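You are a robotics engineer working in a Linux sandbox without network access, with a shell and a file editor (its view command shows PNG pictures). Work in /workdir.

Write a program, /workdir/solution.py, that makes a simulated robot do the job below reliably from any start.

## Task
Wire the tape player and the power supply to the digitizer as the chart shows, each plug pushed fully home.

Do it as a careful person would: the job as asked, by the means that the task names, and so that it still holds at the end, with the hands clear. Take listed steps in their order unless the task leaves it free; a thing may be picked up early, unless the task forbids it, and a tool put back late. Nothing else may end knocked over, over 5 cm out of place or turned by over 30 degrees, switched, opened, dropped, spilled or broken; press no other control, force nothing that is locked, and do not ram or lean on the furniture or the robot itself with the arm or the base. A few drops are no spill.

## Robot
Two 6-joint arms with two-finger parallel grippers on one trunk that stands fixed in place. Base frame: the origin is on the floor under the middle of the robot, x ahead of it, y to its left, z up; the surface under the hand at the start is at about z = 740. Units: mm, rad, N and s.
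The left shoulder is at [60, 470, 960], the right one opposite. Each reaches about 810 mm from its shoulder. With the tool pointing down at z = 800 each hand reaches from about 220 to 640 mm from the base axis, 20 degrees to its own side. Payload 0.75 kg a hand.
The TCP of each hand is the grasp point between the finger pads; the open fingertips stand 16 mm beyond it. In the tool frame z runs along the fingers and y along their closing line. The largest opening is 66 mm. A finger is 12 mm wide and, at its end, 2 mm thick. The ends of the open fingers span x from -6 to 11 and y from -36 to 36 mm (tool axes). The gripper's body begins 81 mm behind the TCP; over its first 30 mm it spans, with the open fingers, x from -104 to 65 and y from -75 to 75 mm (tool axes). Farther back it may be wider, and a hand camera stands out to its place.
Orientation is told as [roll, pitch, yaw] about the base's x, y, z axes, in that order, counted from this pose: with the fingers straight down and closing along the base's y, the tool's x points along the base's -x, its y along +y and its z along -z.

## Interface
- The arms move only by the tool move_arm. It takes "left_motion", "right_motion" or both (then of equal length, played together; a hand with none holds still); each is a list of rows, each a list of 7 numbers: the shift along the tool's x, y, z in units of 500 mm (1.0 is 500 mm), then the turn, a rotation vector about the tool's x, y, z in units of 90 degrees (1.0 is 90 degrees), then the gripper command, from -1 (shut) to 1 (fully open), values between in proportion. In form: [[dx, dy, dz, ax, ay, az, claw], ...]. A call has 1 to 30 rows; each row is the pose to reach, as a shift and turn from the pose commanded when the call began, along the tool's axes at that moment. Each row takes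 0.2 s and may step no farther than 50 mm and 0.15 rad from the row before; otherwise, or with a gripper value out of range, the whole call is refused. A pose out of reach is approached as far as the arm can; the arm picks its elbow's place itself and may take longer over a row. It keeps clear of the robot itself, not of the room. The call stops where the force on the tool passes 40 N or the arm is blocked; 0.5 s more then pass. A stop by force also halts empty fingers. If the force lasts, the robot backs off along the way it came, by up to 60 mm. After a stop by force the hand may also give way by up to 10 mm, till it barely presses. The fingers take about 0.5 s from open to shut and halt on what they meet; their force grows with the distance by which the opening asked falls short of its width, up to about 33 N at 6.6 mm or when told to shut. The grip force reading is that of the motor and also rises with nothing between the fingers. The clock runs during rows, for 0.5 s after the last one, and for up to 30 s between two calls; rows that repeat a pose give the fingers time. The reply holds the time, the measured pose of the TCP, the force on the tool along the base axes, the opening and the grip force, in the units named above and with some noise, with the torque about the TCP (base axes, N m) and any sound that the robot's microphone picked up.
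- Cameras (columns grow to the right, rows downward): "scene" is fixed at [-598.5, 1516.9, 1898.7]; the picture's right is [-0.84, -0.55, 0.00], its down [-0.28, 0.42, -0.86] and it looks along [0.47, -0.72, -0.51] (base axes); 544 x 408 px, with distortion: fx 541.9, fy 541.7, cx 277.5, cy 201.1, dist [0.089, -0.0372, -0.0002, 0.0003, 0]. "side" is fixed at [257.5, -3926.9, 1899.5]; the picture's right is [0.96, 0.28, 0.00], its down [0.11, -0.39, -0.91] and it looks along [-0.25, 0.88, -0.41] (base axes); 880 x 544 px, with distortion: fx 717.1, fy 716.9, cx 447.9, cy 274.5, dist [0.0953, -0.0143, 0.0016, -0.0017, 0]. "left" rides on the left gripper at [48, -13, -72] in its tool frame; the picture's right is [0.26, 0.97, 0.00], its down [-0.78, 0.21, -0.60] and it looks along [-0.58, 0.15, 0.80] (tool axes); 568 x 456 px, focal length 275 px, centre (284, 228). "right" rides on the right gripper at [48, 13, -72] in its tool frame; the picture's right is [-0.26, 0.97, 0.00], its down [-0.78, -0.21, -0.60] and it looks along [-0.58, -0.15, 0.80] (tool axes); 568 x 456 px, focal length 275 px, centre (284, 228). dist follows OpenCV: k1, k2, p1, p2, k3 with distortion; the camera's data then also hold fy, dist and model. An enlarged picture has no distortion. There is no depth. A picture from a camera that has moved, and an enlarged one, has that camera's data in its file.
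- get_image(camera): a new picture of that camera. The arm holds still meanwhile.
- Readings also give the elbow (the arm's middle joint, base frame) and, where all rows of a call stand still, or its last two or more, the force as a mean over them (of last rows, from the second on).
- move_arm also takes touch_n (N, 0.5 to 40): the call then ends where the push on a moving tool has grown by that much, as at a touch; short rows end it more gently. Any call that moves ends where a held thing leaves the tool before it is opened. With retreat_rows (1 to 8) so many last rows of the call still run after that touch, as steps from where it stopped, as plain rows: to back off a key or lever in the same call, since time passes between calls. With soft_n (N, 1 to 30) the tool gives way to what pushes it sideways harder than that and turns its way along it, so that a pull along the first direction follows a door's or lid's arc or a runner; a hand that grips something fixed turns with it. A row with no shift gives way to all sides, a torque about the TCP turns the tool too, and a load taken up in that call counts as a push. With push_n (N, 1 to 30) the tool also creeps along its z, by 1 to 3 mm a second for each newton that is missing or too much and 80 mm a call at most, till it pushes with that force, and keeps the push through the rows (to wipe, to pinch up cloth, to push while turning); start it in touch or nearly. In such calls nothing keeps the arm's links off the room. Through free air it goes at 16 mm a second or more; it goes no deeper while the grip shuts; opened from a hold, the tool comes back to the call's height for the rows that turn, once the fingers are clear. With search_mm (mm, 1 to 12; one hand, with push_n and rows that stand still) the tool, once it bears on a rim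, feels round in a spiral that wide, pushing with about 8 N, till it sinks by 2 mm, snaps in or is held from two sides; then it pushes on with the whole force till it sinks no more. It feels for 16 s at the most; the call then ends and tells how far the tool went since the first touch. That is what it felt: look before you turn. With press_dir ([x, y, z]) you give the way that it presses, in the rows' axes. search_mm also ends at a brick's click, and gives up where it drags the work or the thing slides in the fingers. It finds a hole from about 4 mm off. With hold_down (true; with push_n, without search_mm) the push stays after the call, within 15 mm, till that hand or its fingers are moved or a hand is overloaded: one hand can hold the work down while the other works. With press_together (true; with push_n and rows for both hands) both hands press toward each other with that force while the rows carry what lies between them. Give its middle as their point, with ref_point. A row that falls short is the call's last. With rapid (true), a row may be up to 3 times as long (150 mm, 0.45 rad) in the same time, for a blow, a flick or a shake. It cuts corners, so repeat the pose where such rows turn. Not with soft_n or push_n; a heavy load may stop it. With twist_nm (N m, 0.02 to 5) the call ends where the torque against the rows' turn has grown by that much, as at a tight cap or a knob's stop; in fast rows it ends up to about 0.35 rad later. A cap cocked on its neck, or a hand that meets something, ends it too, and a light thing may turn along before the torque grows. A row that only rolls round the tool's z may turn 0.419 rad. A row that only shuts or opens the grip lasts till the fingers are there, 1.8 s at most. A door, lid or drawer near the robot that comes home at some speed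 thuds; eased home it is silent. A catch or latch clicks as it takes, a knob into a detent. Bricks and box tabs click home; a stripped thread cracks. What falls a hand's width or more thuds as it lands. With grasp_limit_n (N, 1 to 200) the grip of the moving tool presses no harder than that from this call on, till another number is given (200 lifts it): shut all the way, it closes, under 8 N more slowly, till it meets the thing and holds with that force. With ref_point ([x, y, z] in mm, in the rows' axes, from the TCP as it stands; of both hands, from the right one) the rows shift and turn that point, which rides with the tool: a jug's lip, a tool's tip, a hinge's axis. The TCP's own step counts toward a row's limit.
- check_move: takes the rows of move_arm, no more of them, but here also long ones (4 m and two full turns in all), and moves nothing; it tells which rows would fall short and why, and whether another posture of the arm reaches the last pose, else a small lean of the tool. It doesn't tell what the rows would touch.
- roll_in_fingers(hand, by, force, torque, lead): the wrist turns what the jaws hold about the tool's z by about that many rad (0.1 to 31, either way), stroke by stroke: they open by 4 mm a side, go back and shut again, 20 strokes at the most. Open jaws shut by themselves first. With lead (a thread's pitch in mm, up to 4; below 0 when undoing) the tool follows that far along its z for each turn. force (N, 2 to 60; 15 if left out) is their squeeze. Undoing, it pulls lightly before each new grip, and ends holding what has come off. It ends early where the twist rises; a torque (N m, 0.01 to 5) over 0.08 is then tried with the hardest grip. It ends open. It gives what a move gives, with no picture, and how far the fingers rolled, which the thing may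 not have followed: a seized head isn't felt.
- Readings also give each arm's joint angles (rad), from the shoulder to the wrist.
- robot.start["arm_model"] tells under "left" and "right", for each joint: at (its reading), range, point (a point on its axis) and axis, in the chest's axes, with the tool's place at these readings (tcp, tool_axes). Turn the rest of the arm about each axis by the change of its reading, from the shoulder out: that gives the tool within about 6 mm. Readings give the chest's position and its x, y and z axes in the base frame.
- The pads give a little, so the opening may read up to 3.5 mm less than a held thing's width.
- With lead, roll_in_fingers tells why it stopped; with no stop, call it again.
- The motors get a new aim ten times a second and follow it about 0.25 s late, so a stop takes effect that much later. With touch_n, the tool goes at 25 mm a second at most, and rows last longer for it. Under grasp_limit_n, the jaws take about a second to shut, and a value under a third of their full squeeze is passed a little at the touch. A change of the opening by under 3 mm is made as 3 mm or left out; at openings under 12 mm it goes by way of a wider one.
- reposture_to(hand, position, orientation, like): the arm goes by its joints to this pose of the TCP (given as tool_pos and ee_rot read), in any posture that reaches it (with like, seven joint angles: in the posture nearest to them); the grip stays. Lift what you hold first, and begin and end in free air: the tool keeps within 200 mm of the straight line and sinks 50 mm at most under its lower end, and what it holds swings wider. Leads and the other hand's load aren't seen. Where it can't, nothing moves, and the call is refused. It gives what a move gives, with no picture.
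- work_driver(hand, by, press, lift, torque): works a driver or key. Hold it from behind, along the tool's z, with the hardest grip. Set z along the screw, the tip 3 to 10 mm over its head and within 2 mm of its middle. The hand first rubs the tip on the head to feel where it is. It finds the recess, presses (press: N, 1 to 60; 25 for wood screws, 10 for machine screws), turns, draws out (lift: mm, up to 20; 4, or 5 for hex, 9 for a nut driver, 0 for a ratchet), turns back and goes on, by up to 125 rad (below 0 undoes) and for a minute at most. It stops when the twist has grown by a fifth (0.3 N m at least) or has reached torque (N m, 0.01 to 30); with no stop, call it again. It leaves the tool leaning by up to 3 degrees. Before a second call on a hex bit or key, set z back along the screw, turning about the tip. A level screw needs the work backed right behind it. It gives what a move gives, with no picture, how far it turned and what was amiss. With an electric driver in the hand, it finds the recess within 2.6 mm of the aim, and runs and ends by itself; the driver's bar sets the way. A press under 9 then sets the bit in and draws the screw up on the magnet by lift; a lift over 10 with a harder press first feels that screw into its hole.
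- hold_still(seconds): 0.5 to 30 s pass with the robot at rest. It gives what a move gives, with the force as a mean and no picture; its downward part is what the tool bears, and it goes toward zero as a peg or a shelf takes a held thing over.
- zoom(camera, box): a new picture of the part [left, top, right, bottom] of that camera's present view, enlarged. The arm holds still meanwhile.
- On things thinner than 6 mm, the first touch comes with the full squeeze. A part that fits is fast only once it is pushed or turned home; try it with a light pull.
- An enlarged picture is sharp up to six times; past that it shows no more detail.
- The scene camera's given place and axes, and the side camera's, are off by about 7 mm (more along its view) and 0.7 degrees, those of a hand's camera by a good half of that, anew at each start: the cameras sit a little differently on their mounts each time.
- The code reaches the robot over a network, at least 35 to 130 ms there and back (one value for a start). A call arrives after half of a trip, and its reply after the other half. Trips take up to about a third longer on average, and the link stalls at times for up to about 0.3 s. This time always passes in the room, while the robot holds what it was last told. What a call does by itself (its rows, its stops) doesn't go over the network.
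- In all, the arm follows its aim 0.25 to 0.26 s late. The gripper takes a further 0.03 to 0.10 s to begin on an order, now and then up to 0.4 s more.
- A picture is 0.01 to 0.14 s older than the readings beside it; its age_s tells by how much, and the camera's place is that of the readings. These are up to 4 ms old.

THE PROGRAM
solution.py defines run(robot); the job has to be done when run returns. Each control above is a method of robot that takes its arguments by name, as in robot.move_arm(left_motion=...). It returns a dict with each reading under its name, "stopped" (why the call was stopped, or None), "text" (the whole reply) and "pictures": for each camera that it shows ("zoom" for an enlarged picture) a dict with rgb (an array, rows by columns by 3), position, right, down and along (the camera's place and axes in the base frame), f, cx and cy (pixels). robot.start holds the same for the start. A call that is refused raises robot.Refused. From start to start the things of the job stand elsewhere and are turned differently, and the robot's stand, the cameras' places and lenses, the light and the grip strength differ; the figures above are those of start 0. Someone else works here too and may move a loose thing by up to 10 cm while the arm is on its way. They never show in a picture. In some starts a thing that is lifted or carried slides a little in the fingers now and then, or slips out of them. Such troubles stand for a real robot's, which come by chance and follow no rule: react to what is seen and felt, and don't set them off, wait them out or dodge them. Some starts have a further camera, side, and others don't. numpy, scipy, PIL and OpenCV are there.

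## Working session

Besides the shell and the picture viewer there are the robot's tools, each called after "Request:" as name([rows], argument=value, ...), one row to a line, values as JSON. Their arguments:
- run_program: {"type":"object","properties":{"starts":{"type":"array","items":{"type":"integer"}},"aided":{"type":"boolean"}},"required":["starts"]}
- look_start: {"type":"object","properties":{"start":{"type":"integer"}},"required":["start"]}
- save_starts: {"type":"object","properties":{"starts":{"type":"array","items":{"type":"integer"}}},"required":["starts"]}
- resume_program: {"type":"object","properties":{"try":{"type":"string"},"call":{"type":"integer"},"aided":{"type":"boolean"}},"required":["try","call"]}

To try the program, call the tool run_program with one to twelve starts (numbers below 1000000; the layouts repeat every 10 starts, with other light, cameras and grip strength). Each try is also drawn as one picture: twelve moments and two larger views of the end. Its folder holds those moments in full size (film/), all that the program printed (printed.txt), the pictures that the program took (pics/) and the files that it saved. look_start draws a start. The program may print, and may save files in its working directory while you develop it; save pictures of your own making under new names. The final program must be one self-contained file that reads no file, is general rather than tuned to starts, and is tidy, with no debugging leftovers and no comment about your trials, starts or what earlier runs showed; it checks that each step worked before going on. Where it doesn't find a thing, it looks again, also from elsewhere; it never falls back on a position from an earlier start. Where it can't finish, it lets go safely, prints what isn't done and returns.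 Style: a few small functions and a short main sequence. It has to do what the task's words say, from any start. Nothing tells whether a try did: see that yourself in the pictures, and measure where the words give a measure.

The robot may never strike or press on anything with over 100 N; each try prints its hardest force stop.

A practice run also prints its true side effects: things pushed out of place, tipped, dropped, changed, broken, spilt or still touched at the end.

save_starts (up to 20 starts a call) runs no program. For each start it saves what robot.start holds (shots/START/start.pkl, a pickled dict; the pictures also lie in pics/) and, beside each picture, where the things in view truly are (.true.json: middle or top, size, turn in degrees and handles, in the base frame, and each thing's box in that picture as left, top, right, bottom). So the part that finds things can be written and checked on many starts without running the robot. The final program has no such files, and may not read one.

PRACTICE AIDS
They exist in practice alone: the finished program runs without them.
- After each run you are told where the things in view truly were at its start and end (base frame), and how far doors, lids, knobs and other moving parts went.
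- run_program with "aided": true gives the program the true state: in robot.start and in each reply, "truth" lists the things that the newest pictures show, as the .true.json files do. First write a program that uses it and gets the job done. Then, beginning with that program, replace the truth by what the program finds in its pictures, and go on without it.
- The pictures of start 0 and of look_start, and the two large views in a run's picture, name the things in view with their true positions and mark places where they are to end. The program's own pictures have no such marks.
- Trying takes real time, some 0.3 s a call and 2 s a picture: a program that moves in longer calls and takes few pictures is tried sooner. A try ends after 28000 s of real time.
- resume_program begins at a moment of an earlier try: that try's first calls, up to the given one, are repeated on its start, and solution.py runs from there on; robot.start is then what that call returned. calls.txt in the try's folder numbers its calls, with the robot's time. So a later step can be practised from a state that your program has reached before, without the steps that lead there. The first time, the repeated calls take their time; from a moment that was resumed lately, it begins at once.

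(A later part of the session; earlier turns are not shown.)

```bash
cd /workdir && cat src/f_cell.py src/h_plan.py
```

```text
# ---------------------------------------------------------------- the work place

# Points of the gripper in the tool frame: its rail, the two housings and the wrist; then a finger.
GRIPPER = np.vstack([block((-18, 20), (-75, 75), (-93, -70), 20), block((-104, -55), (-24, 24), (-133, -102), 20),
                     block((38, 65), (-26, 26), (-90, -66), 20), block((-33, 33), (-33, 33), (-200, -93), 40)])
FINGER_RIBS = np.array([[(-2, 2, 16), (8.3, 2, 16), (3, 2, 16)], [(-18, 9, -30), (15, 9, -30), (0, 25, -30)],
                        [(-23, 16, -45), (21, 16, -45), (0, 32, -45)], [(-23, 26, -70), (21, 26, -70), (0, 32, -70)]])
FINGER_POINTS = np.vstack([np.linspace(a, b, n).reshape(-1, 3) for a, b, n in zip(FINGER_RIBS, FINGER_RIBS[1:], (12, 4, 4))])
LOWER_VIEW = unit(np.array([0., -.4, 1.]))
LOWER_HALVES = [(0, 0, 310, 248), (258, 0, 568, 248)]
TUCKED = (-.35, 1.9, 0, 1.3)
TRAVEL_HEIGHT = 140.


class Cell:
    """The robot and what it knows of the things before it."""

    def __init__(self, robot):
        self.robot, self.table = robot, TABLE
        self.arms = [Arm(robot, "left"), Arm(robot, "right")]
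        self.boxes = self.player, self.digitizer, self.supply = make_boxes()
        self.plugs, self.cables, self.tried_grips, self.tried_pulls = [], {}, [], []
        self.rng = np.random.default_rng(0)
        self.places = block((200, 900), (-660, 660), (TABLE, TABLE), 20)
        self.interest, self.clutter = np.zeros(len(self.places)), np.zeros(len(self.places))

    def loose(self, colour):
        return [plug for plug in self.plugs if plug.colour == colour]

    def open_boxes(self, colour):
        return [box for box in self.boxes if colour in box.jacks and colour not in box.filled]

    def open_jacks(self):
        return [(box, colour) for box in self.boxes for colour in box.jacks if colour not in box.filled]

    def gaps(self, points):
        """How far these points are from the boxes, the chart behind them and the robot's plank."""
        gaps = [np.hypot(*np.maximum(points[:, [0, 2]] - (PLANK_FRONT, PLANK_TOP), 0).T)]
        gaps += [box.distance(points) for box in self.boxes if box.frame is not None]
        if self.digitizer.frame is not None:
            x, y, z = carry(inv(self.digitizer.frame), points).T
            gaps.append(np.max([165 + .25 * z - x, z - 300, y - 220], axis=0))
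        return np.min(gaps, axis=0)

    def room(self, arm, q, opening=OPENING):
        """The least gap between the arm and anything that it must not touch."""
        T, joints, _ = arm.chain(q)
        fingers = carry(T, np.vstack([(FINGER_POINTS + (0, opening / 2, 0)) * (1, side, 1) for side in (-1, 1)]))
        body = carry(T, GRIPPER)
        links = np.vstack([np.linspace(joints[1], joints[2], 6)[2:], np.linspace(joints[2], joints[4], 7)[1:]])
        return min(self.gaps(np.vstack([fingers, body])).min(), self.gaps(links).min() - 45,
                   body[:, 2].min() - self.table - 4, links[:, 2].min() - self.table - 45)

    def strain(self, arm, q, opening=OPENING, gap=2.):
        """How awkward a posture is: 0 when it is easy, infinite when it is out of the question."""
        if q is None:
            return np.inf
        inside = min(np.minimum(a - arm.limits[:, 0], arm.limits[:, 1] - a).min() for a in (q, q - arm.offset))
        margins = np.array([q[2] - .5, q[4] - .35, inside - .02, self.room(arm, q, opening) - gap])
        return np.inf if margins.min() < 0 else 2 * (np.maximum(1 - margins / (.6, .5, .15, 12), 0) ** 2).sum()

    def above(self, arm, q, height):
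        """The posture with the tool raised to this height over the table, drawn in if need be."""
        T = arm.tool_at(q)
        rise, inward = max(0, self.table + height - T[2, 3]), unit((arm.shoulder - T[:3, 3]) * (1, 1, 0))
        for share in (0, .2, .4, .8):
            up = arm.solve(pose(rise * (UP + share * inward)) @ T, q)
            if up is not None and up[2] > min(q[2], .7) - .05:
                return up
        return q

    def travel(self, arm, q):
        """Go to these joint angles over the things on the table, drawing the arm in if need be."""
        a, b = (self.above(arm, end, TRAVEL_HEIGHT) for end in (arm.joints(), q))
        rooms = [self.room(arm, between) for between in np.linspace(a, b, 10)]
        way = [a, b, q]
        if min(rooms) < min(15, rooms[0] - 2, rooms[-1] - 2):
            way[1:1] = [np.r_[end[0], TUCKED, end[5]] if arm.opening else self.above(arm, end, 210) for end in (a, b)]
        arm.follow(way, stride=40 if arm.opening else 30)
        if not arm.reply["stopped"] and np.abs(arm.joints() - q).max() > .06:
            note("RESYNC", (arm.joints() - q) * 1000)
            arm.reposture(q)
        if arm.reply["stopped"] or np.abs(arm.joints() - q).max() > .12:
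            raise Trouble(f"the {arm.side} arm did not get through: {arm.reply['stopped']}")

    def park(self, arm):
        rest = arm.solve(hand((270, 470 * np.sign(arm.shoulder[1]), 1080), 0))
        arm.opening = OPENING
        if np.abs(arm.joints() - rest).max() > .1:
            self.travel(arm, rest)
            arm.reposture(rest)

    def use(self, arm):
        self.park(self.arms[arm is self.arms[0]])
        return arm

    def face(self, point, distance, yaw, pitch, arms=None):
        """Bring a hand's camera to look at a point, as nearly in this way as is easy; gives the arm."""
        options = []
        for arm, turn, lean in itertools.product(arms or self.arms, (0, -25, 25, -55, 55, -90, 90), (0, 15, 30)):
            T = aimed(arm, point, distance, yaw + turn * DEG, pitch + lean * DEG)
            q = arm.solve(raised(T, max(0, self.table + 115 - T[2, 3])))
            cost = self.strain(arm, q, gap=15) + abs(turn) / 30 + lean / 15
            if cost < np.inf:
                options.append((cost + np.linalg.norm(arm.tool()[:3, 3] - point) / 600, arm, q))
        if not options:
            raise OutOfReach("no arm can look there")
        _, arm, q = min(options, key=lambda option: option[0])
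        arm.opening = OPENING
        self.travel(self.use(arm), q)
        return arm


def aimed(arm, point, distance, yaw, pitch, roll=0.):
    """The tool pose from which the camera has a point in the part of its view below the fingers."""
    T = hand((0, 0, 0), yaw, pitch, roll)
    return pose(point - carry(T @ arm.mount, distance * LOWER_VIEW)) @ T


# ---------------------------------------------------------------- finding the boxes

def spot_boxes(cell):
    """First, rough frames of the tape player and the digitizer."""
    wanted = [cell.player, cell.digitizer]
    for side, pitch, yaw in itertools.product((1, -1), (28, 12), (-20, -50, 10, 40)):
        arm = cell.use(cell.arms[side < 0])
        cell.travel(arm, arm.solve(hand((290, 70 * side, 1030), yaw * DEG, pitch * DEG)))
        for part in LOWER_HALVES + [(142, 60, 426, 288)]:
            for box, fit in spot_by_jacks(arm.look(part), wanted, cell.table).items():
                box.frame = upright(fit.pose(), cell.table)
        if all(box.frame is not None for box in wanted):
            return
    raise Trouble("the tape player and the digitizer were not both found")


def calibration_poses(cell, arm, count):
    """Poses that look at the jacks in such different postures that they tell most about the arm."""
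    rng, options = cell.rng, []
    for box in [cell.player, cell.digitizer] * 150:
        middle = box.jack("white")[:3, 3]
        yaw = heading(box.frame[:3, 0]) + rng.uniform(-70, 70) * DEG
        T = aimed(arm, middle, rng.uniform(200, 330), yaw, rng.uniform(0, 55) * DEG, rng.uniform(-35, 35) * DEG)
        faces = -unit(carry(inv(box.jack("white")), (T @ arm.mount)[:3, 3]))[0] > .55
        q = arm.solve(T) if faces and T[2, 3] > cell.table + 140 else None
        if cell.strain(arm, q, gap=35) < 2.5:
            to_jack = inv(box.jack("white")) @ T
            J = np.hstack([adjoint(to_jack) @ arm.chain(q)[2], adjoint(to_jack @ arm.mount), np.eye(6)[:, [0, 1, 5]]])
            options.append((q, J / spread(.6, .2)[:, None]))
    info, chosen = np.diag(np.r_[ARM_PLAY, 20, 20, .1] ** -2), []
    while options and len(chosen) < count:
        q, J = options.pop(np.argmax([np.linalg.slogdet(info + J.T @ J)[1] for _, J in options]))
        info += J.T @ J
        chosen.append(q)
    return sorted(chosen, key=lambda q: q[5])


def calibrate_arms(cell):
    """Learn each arm's joint offsets and camera mount from its views of the two larger boxes."""
    wanted, views = [cell.player, cell.digitizer], []
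    for arm in cell.arms:
        cell.use(arm)
        for q in calibration_poses(cell, arm, 8):
            cell.travel(arm, q)
            views += [arm.look(), arm.look((142, 0, 426, 228))]
    sightings = [item for view in views for item in spot_by_jacks(view, wanted, cell.table).items()]
    cell.table, misses = calibrate(cell.arms, sightings, cell.table)
    fits = [(box, Fit(view, box.outline, box.frame, spread(3, 1), 4)) for view in views for box in wanted]
    sightings = [(box, fit) for box, fit in fits if fit.count > 50 and fit.quality > .6]
    cell.table, misses = calibrate(cell.arms, sightings, cell.table)
    note("calibration", len(sightings), np.median(misses), misses.max(), cell.table)


def locate(cell, box):
    """Find a box at or near its last frame, from one side after another."""
    last = box.frame
    for aside, turn in ((0, 0), (-90, 20), (90, -20), (-180, -15), (180, 15)):
        box.frame = last @ pose((0, aside, 0))
        point, yaw = carry(box.frame, np.array([0, 0, JACK_HEIGHT])), heading(last[:3, 0]) + turn * DEG
        if box.find_in(cell.face(point, 280, yaw, 25 * DEG).look_at(point, 1.3)):
            return
    box.frame = last
    raise Trouble(f"the {box.name} was not found")


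# ---------------------------------------------------------------- choosing the grips

PITCHES = np.array([24, 33, 42, 16, 50]) * DEG
PICK_ROLLS = np.array([0, 10, -10, 20, -20]) * DEG
PICK_SKEWS = np.array([0, 20, -20, 35, -35]) * DEG
PINCH_SKEWS = np.array([0, 25, -25, 45, -45]) * DEG
JACK_ROLLS = np.array([0] + [sign * roll for roll in (10, 20, 30, 38, 44, 49, 54) for sign in (1, -1)]) * DEG
PICK_OPENING, RELEASE_OPENING = 24., 20.
GRIPPED = np.array([-17., 0, 0])
EASY, PULL, HAND_OVER = 8., 10., 12.
SHORTEST_CABLE, LONGEST_TRAIL = 300., 220.

Way = collections.namedtuple("Way", "cost q opening held roll")


def rolled(frame, roll):
    return frame @ pose(turn=(roll, 0, 0))


def hold(pitch, roll=0., spare=1.):
    """A plug's frame in the tool's, when gripped with the fingertips that much over the table."""
    z = 16 * np.cos(pitch) + 8.3 * np.sin(pitch) + (8.5 * np.sin(abs(roll)) + spare - PLUG_RADIUS) / np.cos(roll)
    return inv(hand(GRIPPED + (3.2 / np.cos(pitch) - z * np.tan(pitch), 0, z), 0, pitch))


def cheapest(options):
    """The option whose first item is least, or None if that is infinite."""
    best = min(options, key=lambda option: option[0], default=(np.inf,))
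    return best if best[0] < np.inf else None


def best_way(cell, arm, options):
    """The best of these options, each a cost of its own, the plug's frame, its roll, its hold and the opening."""
    ways = []
    for cost, frame, roll, held, opening in options:
        if all(way.cost > cost for way in ways):
            q = arm.solve(rolled(frame, roll) @ inv(held))
            ways.append(Way(cost + cell.strain(arm, q, opening), q, opening, held, roll))
    return cheapest(ways)


def way_to_grip(cell, arm, place, pitch, spare, rolls, skews):
    """The best way to grip what lies along the x axis of a frame, at its origin. A skew grip turns it."""
    return best_way(cell, arm, [(6 * (abs(roll) + abs(skew)), place @ pose(turn=UP * skew) @ pose(-GRIPPED), roll,
                                 hold(pitch, roll, spare), PICK_OPENING + 22 * abs(np.tan(skew)))
                                for skew in skews for roll in rolls])


def way_to_pick(cell, arm, plug, pitch, skews=PICK_SKEWS):
    """The best way to grip a lying plug; the fingertips stay over the cables beside it."""
    spare, rolls = (4., [0]) if plug.crowded else (1., PICK_ROLLS)
    return way_to_grip(cell, arm, plug.frame @ pose(GRIPPED), pitch, spare, rolls, skews)


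def way_to_insert(cell, arm, box, colour, held):
    """The best way to bring a held plug home in a jack."""
    return best_way(cell, arm, [(2 * abs(roll), box.jack(colour), roll, held, RELEASE_OPENING) for roll in JACK_ROLLS])


def ways_to_insert(cell, box, colour):
    ways = {(arm, pitch): way_to_insert(cell, arm, box, colour, hold(pitch)) for arm in cell.arms for pitch in PITCHES}
    return {grip: way for grip, way in ways.items() if way}


def jacks_due(cell):
    """The ways into each open jack, but for those whose plug would stand in the way of another."""
    ways = {jack: ways_to_insert(cell, *jack) for jack in cell.open_jacks()}

    def hinders(box, colour):
        others = [ways[box, other] for other in box.jacks if other != colour and ways.get((box, other))]
        box.filled.add(colour)
        rooms = [max(cell.room(arm, way.q, way.opening) for (arm, _), way in other.items()) for other in others]
        box.filled.remove(colour)
        return min(rooms, default=np.inf) < 2
    return {jack: way for jack, way in ways.items() if not hinders(*jack)} or ways


def swing(arm, a, b):
    """How far the hand turns about the vertical between two postures."""
    return abs((b - a)[[0, 5]] @ arm.axes[[0, 5], 2])


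def crosses(cell, plug, box):
    """Whether the lead would cross itself with this plug in this box."""
    jacks = [other.jack(plug.colour)[:3, 3] for other in (box, *cell.open_boxes(plug.colour))]
    return any((plug.middle() - end.middle()) @ (jacks[0] - jack) < 0 for end in cell.loose(plug.colour) for jack in jacks)


def jobs(cell, plug, due, skews=PICK_SKEWS):
    """Each way to grip a plug: cost, arm, pitch, and the box that it can then go to, if any."""
    boxes = [box for box in cell.open_boxes(plug.colour) if (box, plug.colour) in due]
    for arm, pitch in itertools.product(cell.arms, PITCHES):
        pick = way_to_pick(cell, arm, plug, pitch, skews)
        if not pick:
            continue
        cost = .6 * pick.cost + 3 * abs(pitch - PITCHES[0]) + 2 * plug.crowded
        yield cost + HAND_OVER, arm, pitch, None
        for box in boxes:
            way = due[box, plug.colour].get((arm, pitch))
            if way and swing(arm, pick.q, way.q) < 220 * DEG:
                extra = way.cost - min(other.cost for other in due[box, plug.colour].values())
                yield cost + extra + swing(arm, pick.q, way.q) / 2 + 8 * crosses(cell, plug, box), arm, pitch, box


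def suits(cell, colour, place, yaw, due):
    """Whether a plug that lay like this could go straight to its jack."""
    plug = Plug(colour, level(place, yaw) @ pose(-MIDDLE))
    return any(cost < EASY for cost, *_ in jobs(cell, plug, due, [0]))


def awkwardness(cell, colour, points):
    """How badly these places suit a loose plug: it should lie free, well on the table and near its jack."""
    fronts = [carry(box.jack(colour), np.array([-150, 0, 0])) for box in cell.open_boxes(colour)]
    out = np.min([box.distance(points) for box in cell.boxes], axis=0)
    return (3 * nearness(points, cell.places, 30) @ cell.clutter - 3 * nearness(points, fronts, 250).max(axis=1)
            + 5 * (1 - ramp(cell.gaps(points + 40 * UP), 30, 100)) + 20 * ramp(out, 170, 220))


def on_leash(cell, colour, points, start, spare):
    """Which points a part of a lead, with that much cable beyond it, can go to with no pull on a seated plug."""
    free = np.ones(len(points), bool)
    for box in (box for box in cell.boxes if colour in box.filled):
        spans = np.linalg.norm(np.vstack([points, start]) - carry(box.jack(colour), np.array([-60, 0, -30])), axis=1)
        free = spans[:-1] < max(spans[-1] - 10, SHORTEST_CABLE - 60 - spare)
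    return free


def open_points(cell):
    points = cell.places * (1, 1, 0) + (cell.table + PLUG_RADIUS) * UP
    return points[(cell.gaps(points + 40 * UP) > 50) & (np.min([box.distance(points) for box in cell.boxes], axis=0) < 230)]


def ways_to_lay(cell, arm, colour, held):
    """Place, heading and posture of ways to lay the held plug down, the best first."""
    now, points = arm.tool() @ held, open_points(cell)
    points = points[on_leash(cell, colour, points, now[:3, 3], 0)]
    costs = awkwardness(cell, colour, points) + np.linalg.norm(points - now[:3, 3], axis=1) / 400
    for place, turn in itertools.product(points[np.argsort(costs)[:240:3]], (0, 45, -45, 90, -90)):
        yaw = heading(now[:3, 0]) + turn * DEG
        q = arm.solve(level(place + 2 * UP, yaw) @ pose(-MIDDLE) @ inv(held))
        if cell.strain(arm, q, PICK_OPENING) < 2 and swing(arm, q, arm.joints()) < 180 * DEG:
            yield place, yaw, q


def shifts_to_pull(cell, end, start):
    """Cost and shift of the best pulls from a point of a lead that draw its end into the open."""
    trail, goals = np.linalg.norm(start - end.middle()), open_points(cell)
    spans = np.linalg.norm(goals - end.middle(), axis=1)
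    goals = goals[on_leash(cell, end.colour, goals, start, trail) & (spans > trail + 50) & (spans < trail + 170)]
    ways = unit(goals - end.middle())
    costs = awkwardness(cell, end.colour, goals - trail * ways) + np.linalg.norm(goals - start, axis=1) / 100
    costs += 3 * np.maximum(ways @ end.frame[:3, 0] + .3, 0)
    return [(costs[k], goals[k] - start) for k in np.argsort(costs)[:30:3]]


def ways_to_pull(cell, end, frames):
    """Cost, arm, grip, shift and frame of pulls on those of these parts of a lead that lie nearest to its end."""
    for frame in sorted(frames, key=lambda frame: np.linalg.norm(frame[:3, 3] - end.middle())):
        start = frame[:3, 3]
        if np.linalg.norm(start - end.middle()) > LONGEST_TRAIL:
            return
        extra = np.linalg.norm(start - end.middle()) / 40 + 4 * nearness(start, cell.tried_pulls, 15).sum()
        for arm in cell.arms:
            grips = [way_to_grip(cell, arm, frame @ pose(turn=UP * turn), pitch, -.5, [0], PINCH_SKEWS)
                     for turn in (0, np.pi) for pitch in np.array([10, 25, 40]) * DEG]
            grip = cheapest(filter(None, grips))
            for cost, shift in shifts_to_pull(cell, end, start) if grip else ():
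                way = [arm.solve(pose(shift * part + 15 * UP) @ arm.tool_at(grip.q), grip.q) for part in (.3, .6, 1)]
                if all(cell.strain(arm, q, PICK_OPENING) < 6 for q in way):
                    yield cost + extra + grip.cost / 2, arm, grip, shift, frame
                    break
```

```bash
cd /workdir && cat src/i_act.py src/z_main.py
```

```text
# ---------------------------------------------------------------- handling the plugs

PAD = np.array([3.5, 0, 10])


def grasp(cell, arm, q, opening):
    """Bring the fingers down to a posture and shut them; gives the width that they hold."""
    target = arm.tool_at(q)
    upward = unit(np.cross(np.cross(target[:3, 1], UP), target[:3, 1]))
    arm.opening = opening
    cell.travel(cell.use(arm), cell.above(arm, q, target[2, 3] - cell.table + 50))
    arm.glide(pose(15 * upward) @ target)
    arm.settle(pose(15 * upward) @ target, PAD, np.array([1.5, 1.5, 3]), 3)
    miss = arm.settle(target, PAD, np.array([1.5, 1.5, .7]), 4)
    note("descended", miss, carry(arm.tool(), PAD) - carry(target, PAD), quiet=miss < 1.5)
    if miss > 5:
        raise Trouble("the fingers did not get down")
    return arm.grip(0)


def let_go(arm):
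    """Take the load off the arm, open the fingers and draw them back."""
    arm.glide(arm.tool())
    arm.grip(max(arm.opening, RELEASE_OPENING))
    arm.glide(moved(arm.tool(), (0, 0, -35, 0, 0, 0)))


def measure(view, plug, held, play):
    """The frame of the held plug in the tool's, from a view; None if it isn't seen there."""
    fit = plug.fit_in(view, view.tool() @ held, play, view.finger_free([np.sign(view.arm.mount[1, 3])], .2))
    note("held", view.width, fit.count, fit.quality, twist(inv(view.tool() @ held) @ fit.pose()) / spread(1, 1), fit=fit, quiet=fit.quality > .6)
    return view.arm.mount @ fit.relative if 9.5 < view.width < 13.3 and fit.quality > .4 else None


def look_in_hand(arm, plug, held):
    view = arm.look_at(carry(arm.tool() @ held, MIDDLE), 2.5)
    held = measure(view, plug, held, spread((2, .7, 1.5), (.5, 4, 1.5)))
    if held is None:
        raise Trouble(f"the {plug.colour} plug is not held well")
    return held


def pick(cell, arm, plug, pitch):
    """Grip a lying plug after a close look at it, and lift it a little. Gives its frame in the tool's."""
    cell.tried_grips.append(plug.middle())
    look_closely(cell, arm, plug.frame)
    fresh = [new for new in cell.loose(plug.colour) if np.linalg.norm(new.middle() - plug.middle()) < 20]
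    way = fresh and fresh[0] is not plug and fresh[0].covered <= plug.covered and way_to_pick(cell, arm, fresh[0], pitch)
    if not way:
        raise Trouble(f"the {plug.colour} plug does not lie as it did")
    forget(cell, cell.loose(plug.colour))
    note("pick", way.opening, way.roll / DEG, quiet=way.opening < 25 and not way.roll)
    width = grasp(cell, arm, way.q, way.opening)
    if not 9.5 < width < 13.3:
        raise Trouble(f"the fingers shut to {width} mm on the {plug.colour} plug")
    arm.glide(pose(30 * UP - 20 * (arm.tool() @ way.held)[:3, 0]) @ arm.tool())
    return look_in_hand(arm, plug, way.held)


def lay_down(cell, arm, colour, held, due):
    """Lay the held plug down, if possible where an arm can take it straight to its jack."""
    ways = list(itertools.islice(ways_to_lay(cell, arm, colour, held), 150))
    if not ways:
        raise Trouble(f"there is no place for the {colour} plug")
    place, yaw, q = next((way for way in ways if suits(cell, colour, *way[:2], due)), ways[0])
    note("laying down", place, yaw / DEG)
    cell.travel(arm, cell.above(arm, q, 50))
    arm.glide(arm.tool_at(q))
    let_go(arm)
    wonder_about(cell, place, 90)


def best_pull(cell, end, frames):
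    pull = cheapest(itertools.islice(ways_to_pull(cell, end, frames), 10))
    if not pull:
        raise Trouble(f"the {end.colour} lead can't be drawn clear")
    return pull[1:]


def pull_clear(cell, end):
    """Draw a lead's end, which can't be gripped well where it is, into the open."""
    cell.tried_pulls.append(end.middle())
    look_over(cell, end.middle())
    arm, _, _, frame = best_pull(cell, end, cell.cables[end.colour])
    look_closely(cell, arm, frame @ pose(-MIDDLE))
    fresh = [other for other in cell.cables[end.colour] if np.linalg.norm((other - frame)[:3, 3]) < 40]
    arm, grip, shift, frame = best_pull(cell, end, fresh)
    note("PULL", end.colour, end.middle(), arm.side, frame[:3, 3], grip.opening, shift)
    cell.tried_pulls.append(frame[:3, 3])
    width = grasp(cell, arm, grip.q, grip.opening)
    note("pinch", width)
    if width < 1:
        raise Trouble(f"the fingers missed the {end.colour} lead")
    forget(cell, cell.loose(end.colour))
    wonder_about(cell, np.linspace(end.middle(), frame[:3, 3] + shift, 5), 70)
    for step in (15 * UP, shift, -10 * UP):
        arm.glide(pose(step) @ arm.tool())
    note("pulled", arm.read("grip_width"))
    let_go(arm)


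# ---------------------------------------------------------------- plugging in

AIMS = [(0, 0), (0, 1.2), (0, -1.2), (1.2, 0), (-1.2, 0)]
ENTERED, CATCH, HOME_GAP = 2., 5., 2.
MOST_PUSH, MOST_SHOVE = 24., 42.


class Insertion:
    """A held plug on its way into a jack. Its depth is that of the pin's tip behind the box's front."""

    def __init__(self, arm, plug, held, box, roll):
        self.arm, self.plug, self.held, self.box, self.roll = arm, plug, held, box, roll
        self.jack, self.point = box.jack(plug.colour), np.array([plug.pin, 0, 0])

    def tip(self):
        """The depth, and how far the tip is to the left of the hole and over it."""
        return carry(inv(self.jack) @ self.arm.tool() @ self.held, self.point)

    def tool_for(self, depth, aim=(0, 0)):
        return rolled(self.jack @ pose((depth - self.plug.pin, *aim)), self.roll) @ inv(self.held)

    def look(self, inside=False):
        """Find the plug and the jack anew in one close view; False if either is unclear.

        With the pin inside, the box is also sought where the plug may have pushed it to.
        """
        arm, plug = self.arm, self.plug
        view = arm.look_at((arm.tool() @ self.held)[:3, 3], 1.9)
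        held = measure(view, plug, self.held, spread((.7, .3, .5), (.2, 1, .5)))
        if held is None:
            return False
        view.hide([carry(view.tool() @ held, plug.hull())] + self.box.plug_bodies())
        pushed = [level(carry(view.tool() @ held, np.array([gap, 0, 0])), heading(self.jack[:3, 0])) for gap in (3.5, 0)]
        fits = [self.box.fit_jack(view, plug.colour, guess, spread((2, 1.5, .7), (.2, .2, 1.2)))
                for guess in [self.jack] + pushed * inside]
        fit = max(fits, key=lambda fit: fit.count * fit.quality)
        note("tip", carry(inv(fit.pose()) @ view.tool() @ held, self.point), fit.count, fit.quality, (twist(inv(self.jack) @ fit.pose()) / spread(1, 1))[[0, 1, 2, 5]], fit=fit)
        if fit.quality < .5:
            return False
        self.box.shoved += inside * (inv(self.jack) @ fit.pose())[0, 3]
        self.held, self.jack = held, fit.pose()
        self.box.place_by_jack(plug.colour, self.jack)
        return True

    def press(self, depth, push, down=0., aim=(0, 0)):
        axes = self.jack[:3, :3]
        return self.arm.press(self.tool_for(depth, aim), axes @ (1, 0, -down / 30), axes @ (push, 0, -down))

    def line_up(self, aim):
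        """Bring the tip to just before the hole."""
        for _ in range(6):
            if self.look():
                depth, *offset = self.tip()
                if -5.5 < depth < -1.3 and np.linalg.norm(np.subtract(offset, aim)) < 1.2:
                    return True
                self.arm.settle(self.tool_for(-3.3, aim), carry(self.held, self.point), .7, 5)
        return False

    def enter(self):
        """Set the pin into the hole; where it meets the rim, try a little beside."""
        for aim in AIMS:
            if not self.line_up(aim):
                return False
            self.press(5, 2, aim=aim)
            if self.look() and self.tip()[0] > ENTERED and np.linalg.norm(self.tip()[1:]) < 2:
                return True
            self.arm.glide(self.tool_for(-6, aim), stride=4)
        return False

    def go_home(self):
        """Push in short steps, harder where the plug stalls, till it is heard to snap home.

        Leaning on the plug meanwhile holds a light box on the table; if that slides, it leans more.
        """
        pin, push, down, heard = self.plug.pin, 4., 7. * (self.box.width < 300), len(self.arm.heard)
        while push < MOST_PUSH and down < 12 and self.box.shoved < MOST_SHOVE:
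            before = self.tip()[0]
            if before < pin - CATCH - .3:
                moved_on = self.press(min(before + 3.5, pin - CATCH + .5), push)
            else:
                push = max(push, 8)
                moved_on = self.press(before + 1, push, down * min(1, push / 12))
            depth, *offset = self.tip()
            note("push", push, down, depth, offset)
            if "snap" in self.arm.heard[heard:]:
                return True
            if not moved_on or np.linalg.norm(offset) > 4:
                break
            if depth > pin - 1:
                if not self.look(inside=True) or self.tip()[0] > pin - 1:
                    break
                down += 2
            elif depth < before + 2:
                push += 2
        return self.look(inside=True) and self.tip()[0] > pin - 1 and np.linalg.norm(self.tip()[1:]) < 2


def approach(cell, arm, plug, held, box):
    """Carry the held plug to over its jack and find both anew. Gives the way to insert it."""
    last = None
    for _ in range(5):
        way, jack = way_to_insert(cell, arm, box, plug.colour, held), box.jack(plug.colour)
        if not way:
            raise Trouble(f"the {plug.colour} plug can't go into the {box.name} as it is held")
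        if last is not None and np.linalg.norm((jack - last)[:3, 3]) < 15:
            return way
        last, over = jack, arm.solve(pose(-50 * jack[:3, 0]) @ arm.tool_at(way.q), way.q)
        cell.travel(arm, cell.above(arm, way.q if over is None else over, TRAVEL_HEIGHT))
        held = look_in_hand(arm, plug, held)
        if not box.find_in(arm.look_at(jack[:3, 3], 1.2).hide([carry(arm.tool() @ held, plug.hull())])):
            break
    raise Lost(box)


def insert(cell, arm, plug, held, box):
    """Push the held plug home in its jack and let go of it. If it won't go, it is drawn out again."""
    way = approach(cell, arm, plug, held, box)
    note("roll", way.roll / DEG)
    insertion, back = Insertion(arm, plug, way.held, box, way.roll), -box.frame[:3, 0]
    arm.glide(pose(25 * UP + 12 * back) @ insertion.tool_for(-12), stride=25)
    arm.glide(insertion.tool_for(-12))
    if not (insertion.enter() and insertion.go_home()):
        arm.glide(pose((insertion.tip()[0] + 15) * back) @ arm.tool(), stride=5)
        raise Trouble(f"the {plug.colour} plug did not go into the {box.name}")
    box.filled.add(plug.colour)
    let_go(arm)


def wire(cell, due, plug, arm, pitch, box):
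    """Take a plug to a box, or with no box to where it can be taken there."""
    note("JOB", plug.colour, plug.middle(), arm.side, pitch / DEG, box and box.name)
    held = pick(cell, arm, plug, pitch)
    if box is None:
        return lay_down(cell, arm, plug.colour, held, due)
    try:
        insert(cell, arm, plug, held, box)
    except Trouble as trouble:
        note("trouble in hand", trouble)
        wonder_about(cell, arm.tool()[:3, 3], 150)
        if not arm.opening and arm.read("grip_width") > 1:
            lay_down(cell, arm, plug.colour, hold(pitch, spare=3), due)
        raise


def push_again(cell, box, colour, gap):
    """Grip a plug that stands out of its jack and push it home."""
    box.filled.remove(colour)
    ways = ways_to_insert(cell, box, colour)
    box.filled.add(colour)
    if not ways:
        raise OutOfReach(f"the {colour} plug in the {box.name} is out of reach")
    (arm, _), way = min(ways.items(), key=lambda item: item[1].cost + item[0][1])
    plug = Plug(colour, rolled(box.jack(colour), way.roll) @ pose((-gap, 0, 0)))
    grasp(cell, arm, arm.posture(plug.frame @ inv(way.held), way.q), PICK_OPENING)
    insertion = Insertion(arm, plug, look_in_hand(arm, plug, way.held), box, way.roll)
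    if insertion.look():
        insertion.go_home()
    let_go(arm)


def is_home(cell, box, colour):
    """Look at a seated plug; one that stands out is pushed again, one that has popped out is sought anew."""
    gap = gap_at(cell, box, colour)
    if gap is None and any("pop" in arm.heard for arm in cell.arms):
        box.filled.remove(colour)
        wonder_about(cell, box.jack(colour)[:3, 3], 200)
        return False
    if gap is not None and gap > HOME_GAP:
        push_again(cell, box, colour, gap)
        return False
    return True


# ---------------------------------------------------------------- the job

MOST_STEPS, MOST_TROUBLES = 45, 16


def seek_end(cell, colour):
    """Look everywhere for a missing plug; if it stays hidden, draw it out by its cable."""
    wonder_about_all(cell)
    survey(cell)
    known = [plug.middle() for plug in cell.loose(colour)]
    known += [box.jack(colour)[:3, 3] for box in cell.boxes if colour in box.filled]
    points = np.array([frame[:3, 3] for frame in cell.cables[colour]]).reshape(-1, 3)
    if len(known) < 2 and len(points):
        start = known[0] if known else points.mean(axis=0)
        spans = np.linalg.norm(points - start, axis=1)
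        likely = (nearness(points, points, 30).sum(axis=1) > 2.2) & (spans < SHORTEST_CABLE + 120)
        last = points[np.argmax(spans * likely - 150 * nearness(points, cell.tried_pulls, 60).sum(axis=1))]
        pull_clear(cell, Plug(colour, level(last, heading(last - start)) @ pose((64, 0, 0))))


def next_step(cell):
    """Do the easiest thing that gets a loose plug nearer to home."""
    survey(cell)
    due, steps = jacks_due(cell), []
    fronts = [carry(box.jack(colour), np.array([-80, 0, 0])) for box, colour in cell.open_jacks()]
    for colour in sorted({colour for _, colour in due}):
        options = {plug: list(jobs(cell, plug, due)) for plug in cell.loose(colour)}
        for plug, own in options.items():
            grips, pulls = (nearness(plug.middle(), tried, 15).sum() for tried in (cell.tried_grips, cell.tried_pulls))
            extra = 5 * grips + 12 * plug.covered + 8 * (not all(options.values()))
            extra -= 2 * nearness(plug.middle(), fronts, 110).max()
            steps += [(cost + extra, wire, (due, plug, *job)) for cost, *job in own]
            steps.append((PULL + 4 * pulls + 8 * bool(own) * (not plug.covered), pull_clear, (plug,)))
        if len(options) < len(cell.open_boxes(colour)):
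            steps.append((HAND_OVER + 8, seek_end, (colour,)))
    cost, step, arguments = cheapest(steps)
    note("STEP", step.__name__, cost)
    step(cell, *arguments)


def recover(cell, trouble):
    """Open the hands, and find a box that has gone astray."""
    for arm in cell.arms:
        if arm.opening < OPENING:
            with contextlib.suppress(Trouble):
                let_go(arm)
    if isinstance(trouble, Lost):
        with contextlib.suppress(Trouble):
            locate(cell, trouble.args[0])


def wire_all(cell):
    """Work till every plug is seen to be home."""
    troubles = 0
    for _ in range(MOST_STEPS):
        try:
            if cell.open_jacks():
                next_step(cell)
            elif all(is_home(cell, box, colour) for box in cell.boxes for colour in box.jacks):
                return
        except Trouble as trouble:
            note("TROUBLE", trouble)
            troubles += 1
            recover(cell, trouble)
            if troubles >= MOST_TROUBLES:
                break
    raise Trouble("too many steps went wrong")


def run(robot):
    cell = Cell(robot)
    try:
        for arm in cell.arms:
            cell.park(arm)
        spot_boxes(cell)
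        calibrate_arms(cell)
        cell.supply.frame = cell.digitizer.frame @ pose((0, -240, 0))
        locate(cell, cell.supply)
        wonder_about_all(cell)
        wire_all(cell)
        print("All plugs are home.")
    except Trouble as trouble:
        empty = ", ".join(f"{colour} on the {box.name}" for box, colour in cell.open_jacks())
        print(f"Not done: {trouble}. Empty jacks: {empty or 'none, but a plug may stand out'}.")
    for arm in cell.arms:
        with contextlib.suppress(Trouble):
            cell.park(arm)
```

```bash
cd /workdir && cat src/b_vision.py src/c_boxes.py
```

```text
# ---------------------------------------------------------------- pictures

# Sections of a finger in the tool frame: z, least and most x, least and most y outward from its pad.
FINGER = [(15, -2, 8.3, .5, 2), (-30, -18, 15, 4.7, 25), (-42, -23, 21, 5.7, 36), (-62, -30, 24, 7, 40)]
FINGER_PIECES = np.array([[(x, y, z) for z, *sides in pair for x in sides[:2] for y in sides[2:]]
                          for pair in zip(FINGER, FINGER[1:])])


class View:
    """A picture of a hand camera with the joint readings at which it was taken."""

    def __init__(self, arm, picture):
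        self.arm, self.rgb, self.f = arm, picture["rgb"], picture["f"]
        self.centre = np.array([picture["cx"], picture["cy"]]) - .5
        self.size = np.array(self.rgb.shape[1::-1])
        self.width = float(arm.read("grip_width"))
        self.q = arm.joint_readings()
        q = arm.solve(arm.stand @ camera_reading(picture) @ inv(arm.given_mount), self.q)
        if q is not None and np.abs(q - self.q).max() > .004:
            self.q = q
        lab = cv2.cvtColor(self.rgb.astype(np.float32) / 255, cv2.COLOR_RGB2Lab)
        self.lab = cv2.GaussianBlur(lab, (0, 0), .8)
        self.clear = self.finger_free((-1, 1), 1.5)

    def tool(self):
        return self.arm.tool_at(self.q + self.arm.offset)

    def camera(self):
        return self.tool() @ self.arm.mount

    def pixels(self, points):
        """Pixels of points that are given in the camera's frame."""
        return np.clip(self.centre + self.f * points[..., :2] / np.maximum(points[..., 2:], 1.), -2e4, 2e4)

    def project(self, points):
        return self.pixels(carry(inv(self.camera()), points))

    def on_level(self, pixels, z):
        """Where the rays through these pixels meet the height z."""
        camera = self.camera()
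        rays = np.insert((pixels - self.centre) / self.f, 2, 1, axis=-1) @ camera[:3, :3].T
        return camera[:3, 3] + rays * (camera[2, 3] - z) / np.maximum(-rays[..., 2:], 1e-3)

    def cover(self, solids):
        """Mask of what these convex solids hide."""
        mask = np.zeros(self.rgb.shape[:2], np.uint8)
        for points in solids:
            cv2.fillConvexPoly(mask, cv2.convexHull(self.project(points).astype(np.int32)), 1)
        return mask

    def finger_free(self, sides, margin):
        """Mask of what shows past the fingers on these sides, with a margin in mm."""
        fingers = [carry(self.tool(), (piece + (0, self.width / 2, 0)) * (1, side, 1))
                   for piece in FINGER_PIECES for side in sides]
        distance = cv2.distanceTransform(1 - self.cover(fingers), cv2.DIST_L2, 3)
        return (distance > margin * self.f / 90).astype(np.uint8)

    def hide(self, solids):
        """Leave out what lies behind these solids."""
        self.clear = self.clear * (1 - cv2.dilate(self.cover(solids), np.ones((5, 5))))
        return self


def sample(image, pixels, how=cv2.INTER_LINEAR):
    """Values of an image at these pixels; zero outside of it."""
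    grid = pixels.reshape(len(pixels), -1, 2).astype(np.float32)
    return cv2.remap(image, grid, None, how).reshape(pixels.shape[:-1] + image.shape[2:])


def find_edges(view, pixels, normals, reach):
    """For each pixel, how far along its normal the best edge lies, and how steep that is."""
    steps = np.arange(-np.ceil(reach) - 1, np.ceil(reach) + 1.1, .5)
    beside = np.array([-1.2, 0, 1.2])[:, None] * (normals[:, None, ::-1] * (1, -1))
    grid = (pixels[:, None] + steps[:, None] * normals[:, None])[:, :, None] + beside[:, None]
    profile = sample(view.lab, np.clip(grid, 0, view.size - 1)).mean(axis=2)
    slope = np.linalg.norm(profile[:, 2:] - profile[:, :-2], axis=2)
    peak = (slope[:, 1:-1] >= slope[:, :-2]) & (slope[:, 1:-1] >= slope[:, 2:])
    k = np.argmax(np.sqrt(slope[:, 1:-1]) * peak * np.exp(-(steps[2:-2] / reach) ** 2), axis=1)
    left, top, right = (slope[np.arange(len(k)), k + i] for i in range(3))
    fine = np.clip(.25 * (right - left) / np.maximum(2 * top - left - right, 1e-6), -.25, .25)
    return steps[k + 2] + fine, top * peak.any(axis=1)


class Fit:
    """The pose of a thing in a view, from the edges of its outline.

    outline(eye) gives the edge points that show from there, with their directions and how
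    true each is (mm). The pose stays near the guess by the standard deviations in play.
    """

    def __init__(self, view, outline, guess, play, reach, clear=None):
        clear = view.clear if clear is None else clear
        first = inv(view.camera()) @ guess
        self.view, self.relative = view, first
        self.info, self.count, self.quality = np.zeros((6, 6)), 0, 0.
        blur = max(1., view.f / 500)
        for width in np.geomspace(max(reach, 2 * blur), 2 * blur, 7).tolist() + [2 * blur] * 2:
            points, tangents, slack = outline(inv(self.relative)[:3, 3])
            seen = carry(self.relative, points)
            keep = (seen[:, 2] > 30) & (np.abs(view.pixels(seen) - view.size / 2) < view.size / 2 - 4).all(axis=1)
            if keep.sum() > 5:
                keep &= sample(clear, view.pixels(seen), cv2.INTER_NEAREST) > 0
            if keep.sum() <= 5:
                self.info, self.count, self.quality = np.zeros((6, 6)), 0, 0.
                return
            points, tangents, slack, seen = points[keep], tangents[keep], slack[keep], seen[keep]
            pixels, scale = view.pixels(seen), view.f / seen[:, 2]
            along = unit(view.pixels(carry(self.relative, points + .1 * tangents)) - pixels)
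            normals = along[:, ::-1] * (1, -1)
            offset, steep = find_edges(view, pixels, normals, width)
            push = np.c_[normals, -(normals * seen[:, :2]).sum(axis=1) / seen[:, 2]] * scale[:, None]
            push = push @ self.relative[:3, :3]
            J = np.hstack([push, np.cross(points, push)])
            noise = np.hypot(.4 * blur, slack * scale)
            step, tolerance = np.zeros(6), np.maximum(noise, width / 4)
            pull = twist(inv(self.relative) @ first) / play ** 2
            for _ in range(4):
                miss = (offset - J @ step) / tolerance
                weight = np.clip(steep - 1, 0, 3) / 3 / (1 + miss ** 2) ** 2 / noise ** 2
                self.info = J.T @ (J * weight[:, None])
                step = np.linalg.solve(self.info + np.diag(play ** -2.), J.T @ (weight * offset) + pull)
            self.relative = moved(self.relative, step)
            self.good = (np.abs(offset - J @ step) < 1.6 * noise) & (steep > 1.5)
            self.points, self.count, self.quality = points, int(self.good.sum()), self.good.mean()

    def pose(self):
        return self.view.camera() @ self.relative

    def whitener(self, floor):
        """W such that W @ twist is the error in standard deviations, with at least this floor."""
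        info = self.info - self.info @ np.linalg.solve(self.info + np.diag(floor ** -2.), self.info)
        values, vectors = np.linalg.eigh(info * np.outer(floor, floor))
        return np.sqrt(np.maximum(values, 0))[:, None] * vectors.T / floor


def tints(rgb):
    """How red, yellow and blue each pixel is, whatever its brightness."""
    r, g, b = np.moveaxis(rgb.astype(np.float32), -1, 0)
    total = r + g + b + 30
    return {"red": (r - np.maximum(g, b)) / total, "yellow": (np.minimum(r, g) - b) / total,
            "blue": (b - r) / total}


# ---------------------------------------------------------------- the boxes

TABLE, JACK_HEIGHT, JACK_RADIUS, PLUG_RADIUS, FEET = 740., 45., 9.2, 6.5, 4.6


def segment(a, b, normals, slack, spacing=6.):
    """Rows of point, direction, the normals of the faces on both sides, and slack."""
    a, b = np.array(a, float), np.array(b, float)
    n = max(2, int(np.linalg.norm(b - a) / spacing))
    return [np.r_[a + (b - a) * (i + .5) / n, unit(b - a), normals[0], normals[1], slack] for i in range(n)]


def block(xs, ys, zs, spacing=np.inf):
    """Points that fill a cuboid, or only its corners."""
    spans = (np.unique(np.linspace(a, b, int((b - a) / spacing) + 2)) for a, b in (xs, ys, zs))
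    return np.array(list(itertools.product(*spans)))


class Box:
    """A device. Its frame lies on the table under the middle of its front, x pointing into it."""

    def __init__(self, name, size, jacks, panel=None):
        self.name, self.jacks, self.frame, self.filled, self.shoved = name, jacks, None, set(), 0.
        self.width, self.depth, self.height = size
        front, top, left = (-1, 0, 0), (0, 0, 1), (0, 1, 0)
        x0, x1, y, z = .9, self.depth - .9, self.width / 2 - .7, self.height - .9
        rows = segment((x0, -y, z), (x0, y, z), (front, top), .7, 4)
        rows += segment((x1, -y, z), (x1, y, z), (top, top), .7)
        rows += segment((x0, -y, FEET), (x0, y, FEET), (front, front), 1., 6)
        for s in (-1, 1):
            side = np.multiply(left, s)
            rows += segment((x0, s * y, z), (x1, s * y, z), (side, top), .7)
            rows += segment((x0, s * y, FEET), (x0, s * y, z), (side, front), .7, 4)
        if panel:
            normal, corners = panel
            for a, b in zip(corners, np.roll(corners, 1, axis=0)):
                rows += segment(a + .08 * (b - a), b - .08 * (b - a), (normal, normal), .2, 5)
        for y, a in itertools.product(jacks.values(), np.arange(32) * np.pi / 16):
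            rim = (-.15, y + JACK_RADIUS * np.cos(a), JACK_HEIGHT + JACK_RADIUS * np.sin(a))
            rows.append(np.r_[rim, 0, -np.sin(a), np.cos(a), front, front, .12])
        self.edges = np.array(rows)
        self.paint = (("red", block((0, 0), np.add((-4, 4), jacks["red"]), (41, 49))) if "red" in jacks
                      else ("blue", block((10, 130), (-45, 45), (self.height,) * 2, 50)))

    def outline(self, eye):
        rays = unit(eye - self.edges[:, :3])
        facing = np.maximum((rays * self.edges[:, 6:9]).sum(axis=1), (rays * self.edges[:, 9:12]).sum(axis=1))
        edges = self.edges[facing > .15]
        return edges[:, :3], edges[:, 3:6], edges[:, 12]

    def jack(self, colour):
        return self.frame @ pose((0, self.jacks[colour], JACK_HEIGHT))

    def fit_jack(self, view, colour, guess, play):
        """The fit of the whole box, told as the pose of one jack."""
        origin = np.array([0, self.jacks[colour], JACK_HEIGHT])

        def outline(eye):
            points, tangents, slack = self.outline(eye + origin)
            return points - origin, tangents, slack
        return Fit(view, outline, guess, play, view.f / 45)

    def place_by_jack(self, colour, jack):
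        self.frame = upright(jack @ pose((0, -self.jacks[colour], -JACK_HEIGHT)), self.frame[2, 3])

    def body(self, margin=0.):
        half = self.width / 2 + margin
        return carry(self.frame, block((-margin, self.depth + margin), (-half, half), (0, self.height + margin)))

    def plug_bodies(self):
        return [carry(self.jack(colour), block((-42, 0), (-7, 7), (-8, 7))) for colour in self.filled]

    def distance(self, points):
        """How far these points are outside the box and the plugs in it."""
        local, half = carry(inv(self.frame), points), np.array([self.depth, self.width, self.height]) / 2
        beyond = np.abs(local - half * (1, 0, 1)) - half
        gaps = [np.linalg.norm(np.maximum(beyond, 0), axis=-1) + np.minimum(beyond.max(axis=-1), 0)]
        for colour in self.filled:
            y = self.jacks[colour]
            nearest = np.clip(local, (-40, y, JACK_HEIGHT), (0, y, JACK_HEIGHT))
            gaps.append(np.linalg.norm(local - nearest, axis=-1) - PLUG_RADIUS)
        return np.min(gaps, axis=0)

    def painted(self, view, frame, shifts=np.zeros((1, 3))):
        """How much of the box's own colour shows where it should, for each shift of a frame."""
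        paint = np.float32(tints(view.rgb)[self.paint[0]] > .1) - .4 * view.clear
        return sample(paint, view.project(carry(frame, self.paint[1])[:, None] + shifts)).mean(axis=0)

    def likely_frames(self, view):
        """The frames that suit a view best, up to 12 cm and 40 degrees from the present one."""
        dx, dy = (cv2.Sobel(view.lab, cv2.CV_32F, *order) / 4 for order in ((1, 0), (0, 1)))
        steep = np.array([np.linalg.norm(dx * np.cos(a) + dy * np.sin(a), axis=2) for a in np.arange(8) * np.pi / 8])
        sharp, grow = np.float32((steep > 3) & (steep > .95 * steep.max(axis=0))), np.ones((int(view.f / 40) | 1,) * 2)
        edges = [(cv2.dilate(image, grow) - .4) * view.clear for image in sharp]
        shifts, found = block((-120, 120), (-120, 120), (0, 0), 6), []
        for turn in np.arange(-39, 40, 3) * DEG:
            frame = self.frame @ pose(turn=UP * turn)
            points, tangents, _ = (rows[::3] for rows in self.outline(carry(inv(frame), view.camera()[:3, 3])))
            along = view.project(carry(frame, points + tangents)) - view.project(carry(frame, points))
            bins = np.round(heading(along.T) * 8 / np.pi + 4).astype(int) % 8
            pixels = view.project(carry(frame, points)[:, None] + shifts)
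            scores = 15 * self.painted(view, frame, shifts)
            scores += sum(sample(edges[k], pixels[bins == k]).sum(axis=0) for k in set(bins))
            found.append((scores.max(), pose(shifts[scores.argmax()]) @ frame))
        return [frame for _, frame in sorted(found, key=lambda item: -item[0])[:6]]

    def find_in(self, view):
        """Set the frame by a view, also if the box has been moved. False if it isn't seen."""
        fits = [Fit(view, self.outline, frame, spread((6, 6, 1), (.3, .3, 3)), view.f / 40)
                for frame in [self.frame] + self.likely_frames(view)]
        fit = max(fits, key=lambda fit: fit.count * fit.quality ** 2)
        note("find", self.name, fit.count, fit.quality, self.painted(view, fit.pose())[0], twist(inv(self.frame) @ fit.pose()) / spread(1, 1), fit=fit)
        stayed = np.linalg.norm((fit.pose() - self.frame)[:3, 3]) < 4
        if fit.count < (40 if stayed else 70) or fit.quality < .6 or self.painted(view, fit.pose())[0] < -.15:
            return False
        self.frame = upright(fit.pose(), self.frame[2, 3])
        return True


def make_boxes():
    label = np.array([(0, y, z) for y, z in ((50, 25), (151, 25), (151, 65), (50, 65))])
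    display = np.array([(x, y, 75) for x, y in ((73.4, -48), (126.5, -48), (126.5, 48), (73.4, 48))])
    return (Box("tape player", (360, 250, 90), {"red": -30, "white": -75, "yellow": -120}, ((-1, 0, 0), label)),
            Box("digitizer", (240, 140, 75), {"yellow": 75, "white": 30, "red": -15, "black": -80}, (UP, display)),
            Box("power supply", (110, 140, 75), {"black": 0}))


def find_discs(view, colour, z):
    """Places of the round patches of this colour that have the size of a jack."""
    mask = (cv2.GaussianBlur(tints(view.rgb)[colour], (0, 0), .7) > .17).astype(np.uint8)
    for contour in cv2.findContours(mask, cv2.RETR_EXTERNAL, cv2.CHAIN_APPROX_NONE)[0]:
        if len(contour) < 14:
            continue
        centre, axes, _ = cv2.fitEllipse(contour)
        place = view.on_level(np.array(centre), z)
        expected = 2 * JACK_RADIUS * view.f / carry(inv(view.camera()), place)[2]
        if .55 < max(axes) / expected < 1.6 and cv2.contourArea(contour) > .7 * axes[0] * axes[1]:
            yield place


def spot_by_jacks(view, boxes, table):
    """Fits of the boxes whose red and yellow jacks show in a view; needs no calibration."""
    fits, eye = {}, view.camera()[:3, 3]
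    reds, yellows = (list(find_discs(view, colour, table + JACK_HEIGHT)) for colour in ("red", "yellow"))
    for red, yellow, box in itertools.product(reds, yellows, boxes):
        span = box.jacks["red"] - box.jacks["yellow"]
        scale = abs(span) / np.linalg.norm(red - yellow)
        middle, yaw = eye + scale * ((red + yellow) / 2 - eye), heading((red - yellow) / span) - np.pi / 2
        if not .8 < scale < 1.25 or np.cos(yaw - heading(middle - eye)) < .3:
            continue
        to_frame = pose((0, -box.jacks["white"], -JACK_HEIGHT))
        for swing in np.array([0, -4, 4, -8, 8]) * DEG:
            axis = unit(np.cross(middle - eye, red - yellow))
            guess = pose(middle, axis * swing) @ level((0, 0, 0), yaw) @ to_frame
            fit = Fit(view, box.outline, guess, spread(15, 5), view.f / 35)
            if fit.quality > .55 and fit.count > max(70, fits[box].count if box in fits else 0):
                fits[box] = fit
    return fits


def calibrate(arms, sightings, table):
    """Adjust the arms' calibration, the boxes' frames and the table's height to all sightings."""
    boxes, pivot = list({box: 0 for box, _ in sightings}), pose((400, 0, TABLE))
    play = np.r_[np.tile(ARM_PLAY, 2), 10, .5 * DEG, .5 * DEG, np.tile([300, 300, 3], len(boxes))]
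    whiteners = [fit.whitener(spread(.4, .1)) for _, fit in sightings]
    for tolerance in (1e3, 100, 30, 10, 5, 4, 4, 4, 4):
        state = [np.r_[arm.offset, twist(inv(arm.given_mount) @ arm.mount)] for arm in arms]
        state = np.r_[np.ravel(state), table - TABLE, twist(arms[0].stand)[3:5], np.zeros(3 * len(boxes))]
        H, g, misses = np.diag(play ** -2), -state / play ** 2, []
        for (box, fit), W in zip(sightings, whiteners):
            arm, J = fit.view.arm, np.zeros((6, len(play)))
            a, b = 12 * arms.index(arm), 27 + 3 * boxes.index(box)
            J[:, a:a + 6] = adjoint(inv(arm.mount @ fit.relative)) @ arm.chain(fit.view.q + arm.offset)[2]
            J[:, a + 6:a + 12] = adjoint(inv(fit.relative))
            J[:, 25:27] = adjoint(inv(fit.pose()) @ pivot)[:, 3:5]
            J[2, 24] = J[0, b] = J[1, b + 1] = J[5, b + 2] = -1
            error, J = W @ twist(inv(fit.pose()) @ box.frame), W @ J
            weight = 1 / (1 + error @ error / tolerance ** 2)
            H, g = H + weight * J.T @ J, g + weight * J.T @ error
            misses.append(np.linalg.norm(error))
        step = np.linalg.solve(H, g)
        table += step[24]
        for arm, part in zip(arms, step[:24].reshape(2, 12)):
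            arm.offset, arm.mount = arm.offset + part[:6], moved(arm.mount, part[6:])
            arm.stand = pivot @ pose(turn=(*step[25:27], 0)) @ inv(pivot) @ arm.stand
        for box, (x, y, yaw) in zip(boxes, step[27:].reshape(-1, 3)):
            box.frame = box.frame @ level((x, y, table - box.frame[2, 3]), yaw)
    return table, np.array(misses)


def upright(T, z):
    return level((T[0, 3], T[1, 3], z), heading(T[:3, 0]))
```

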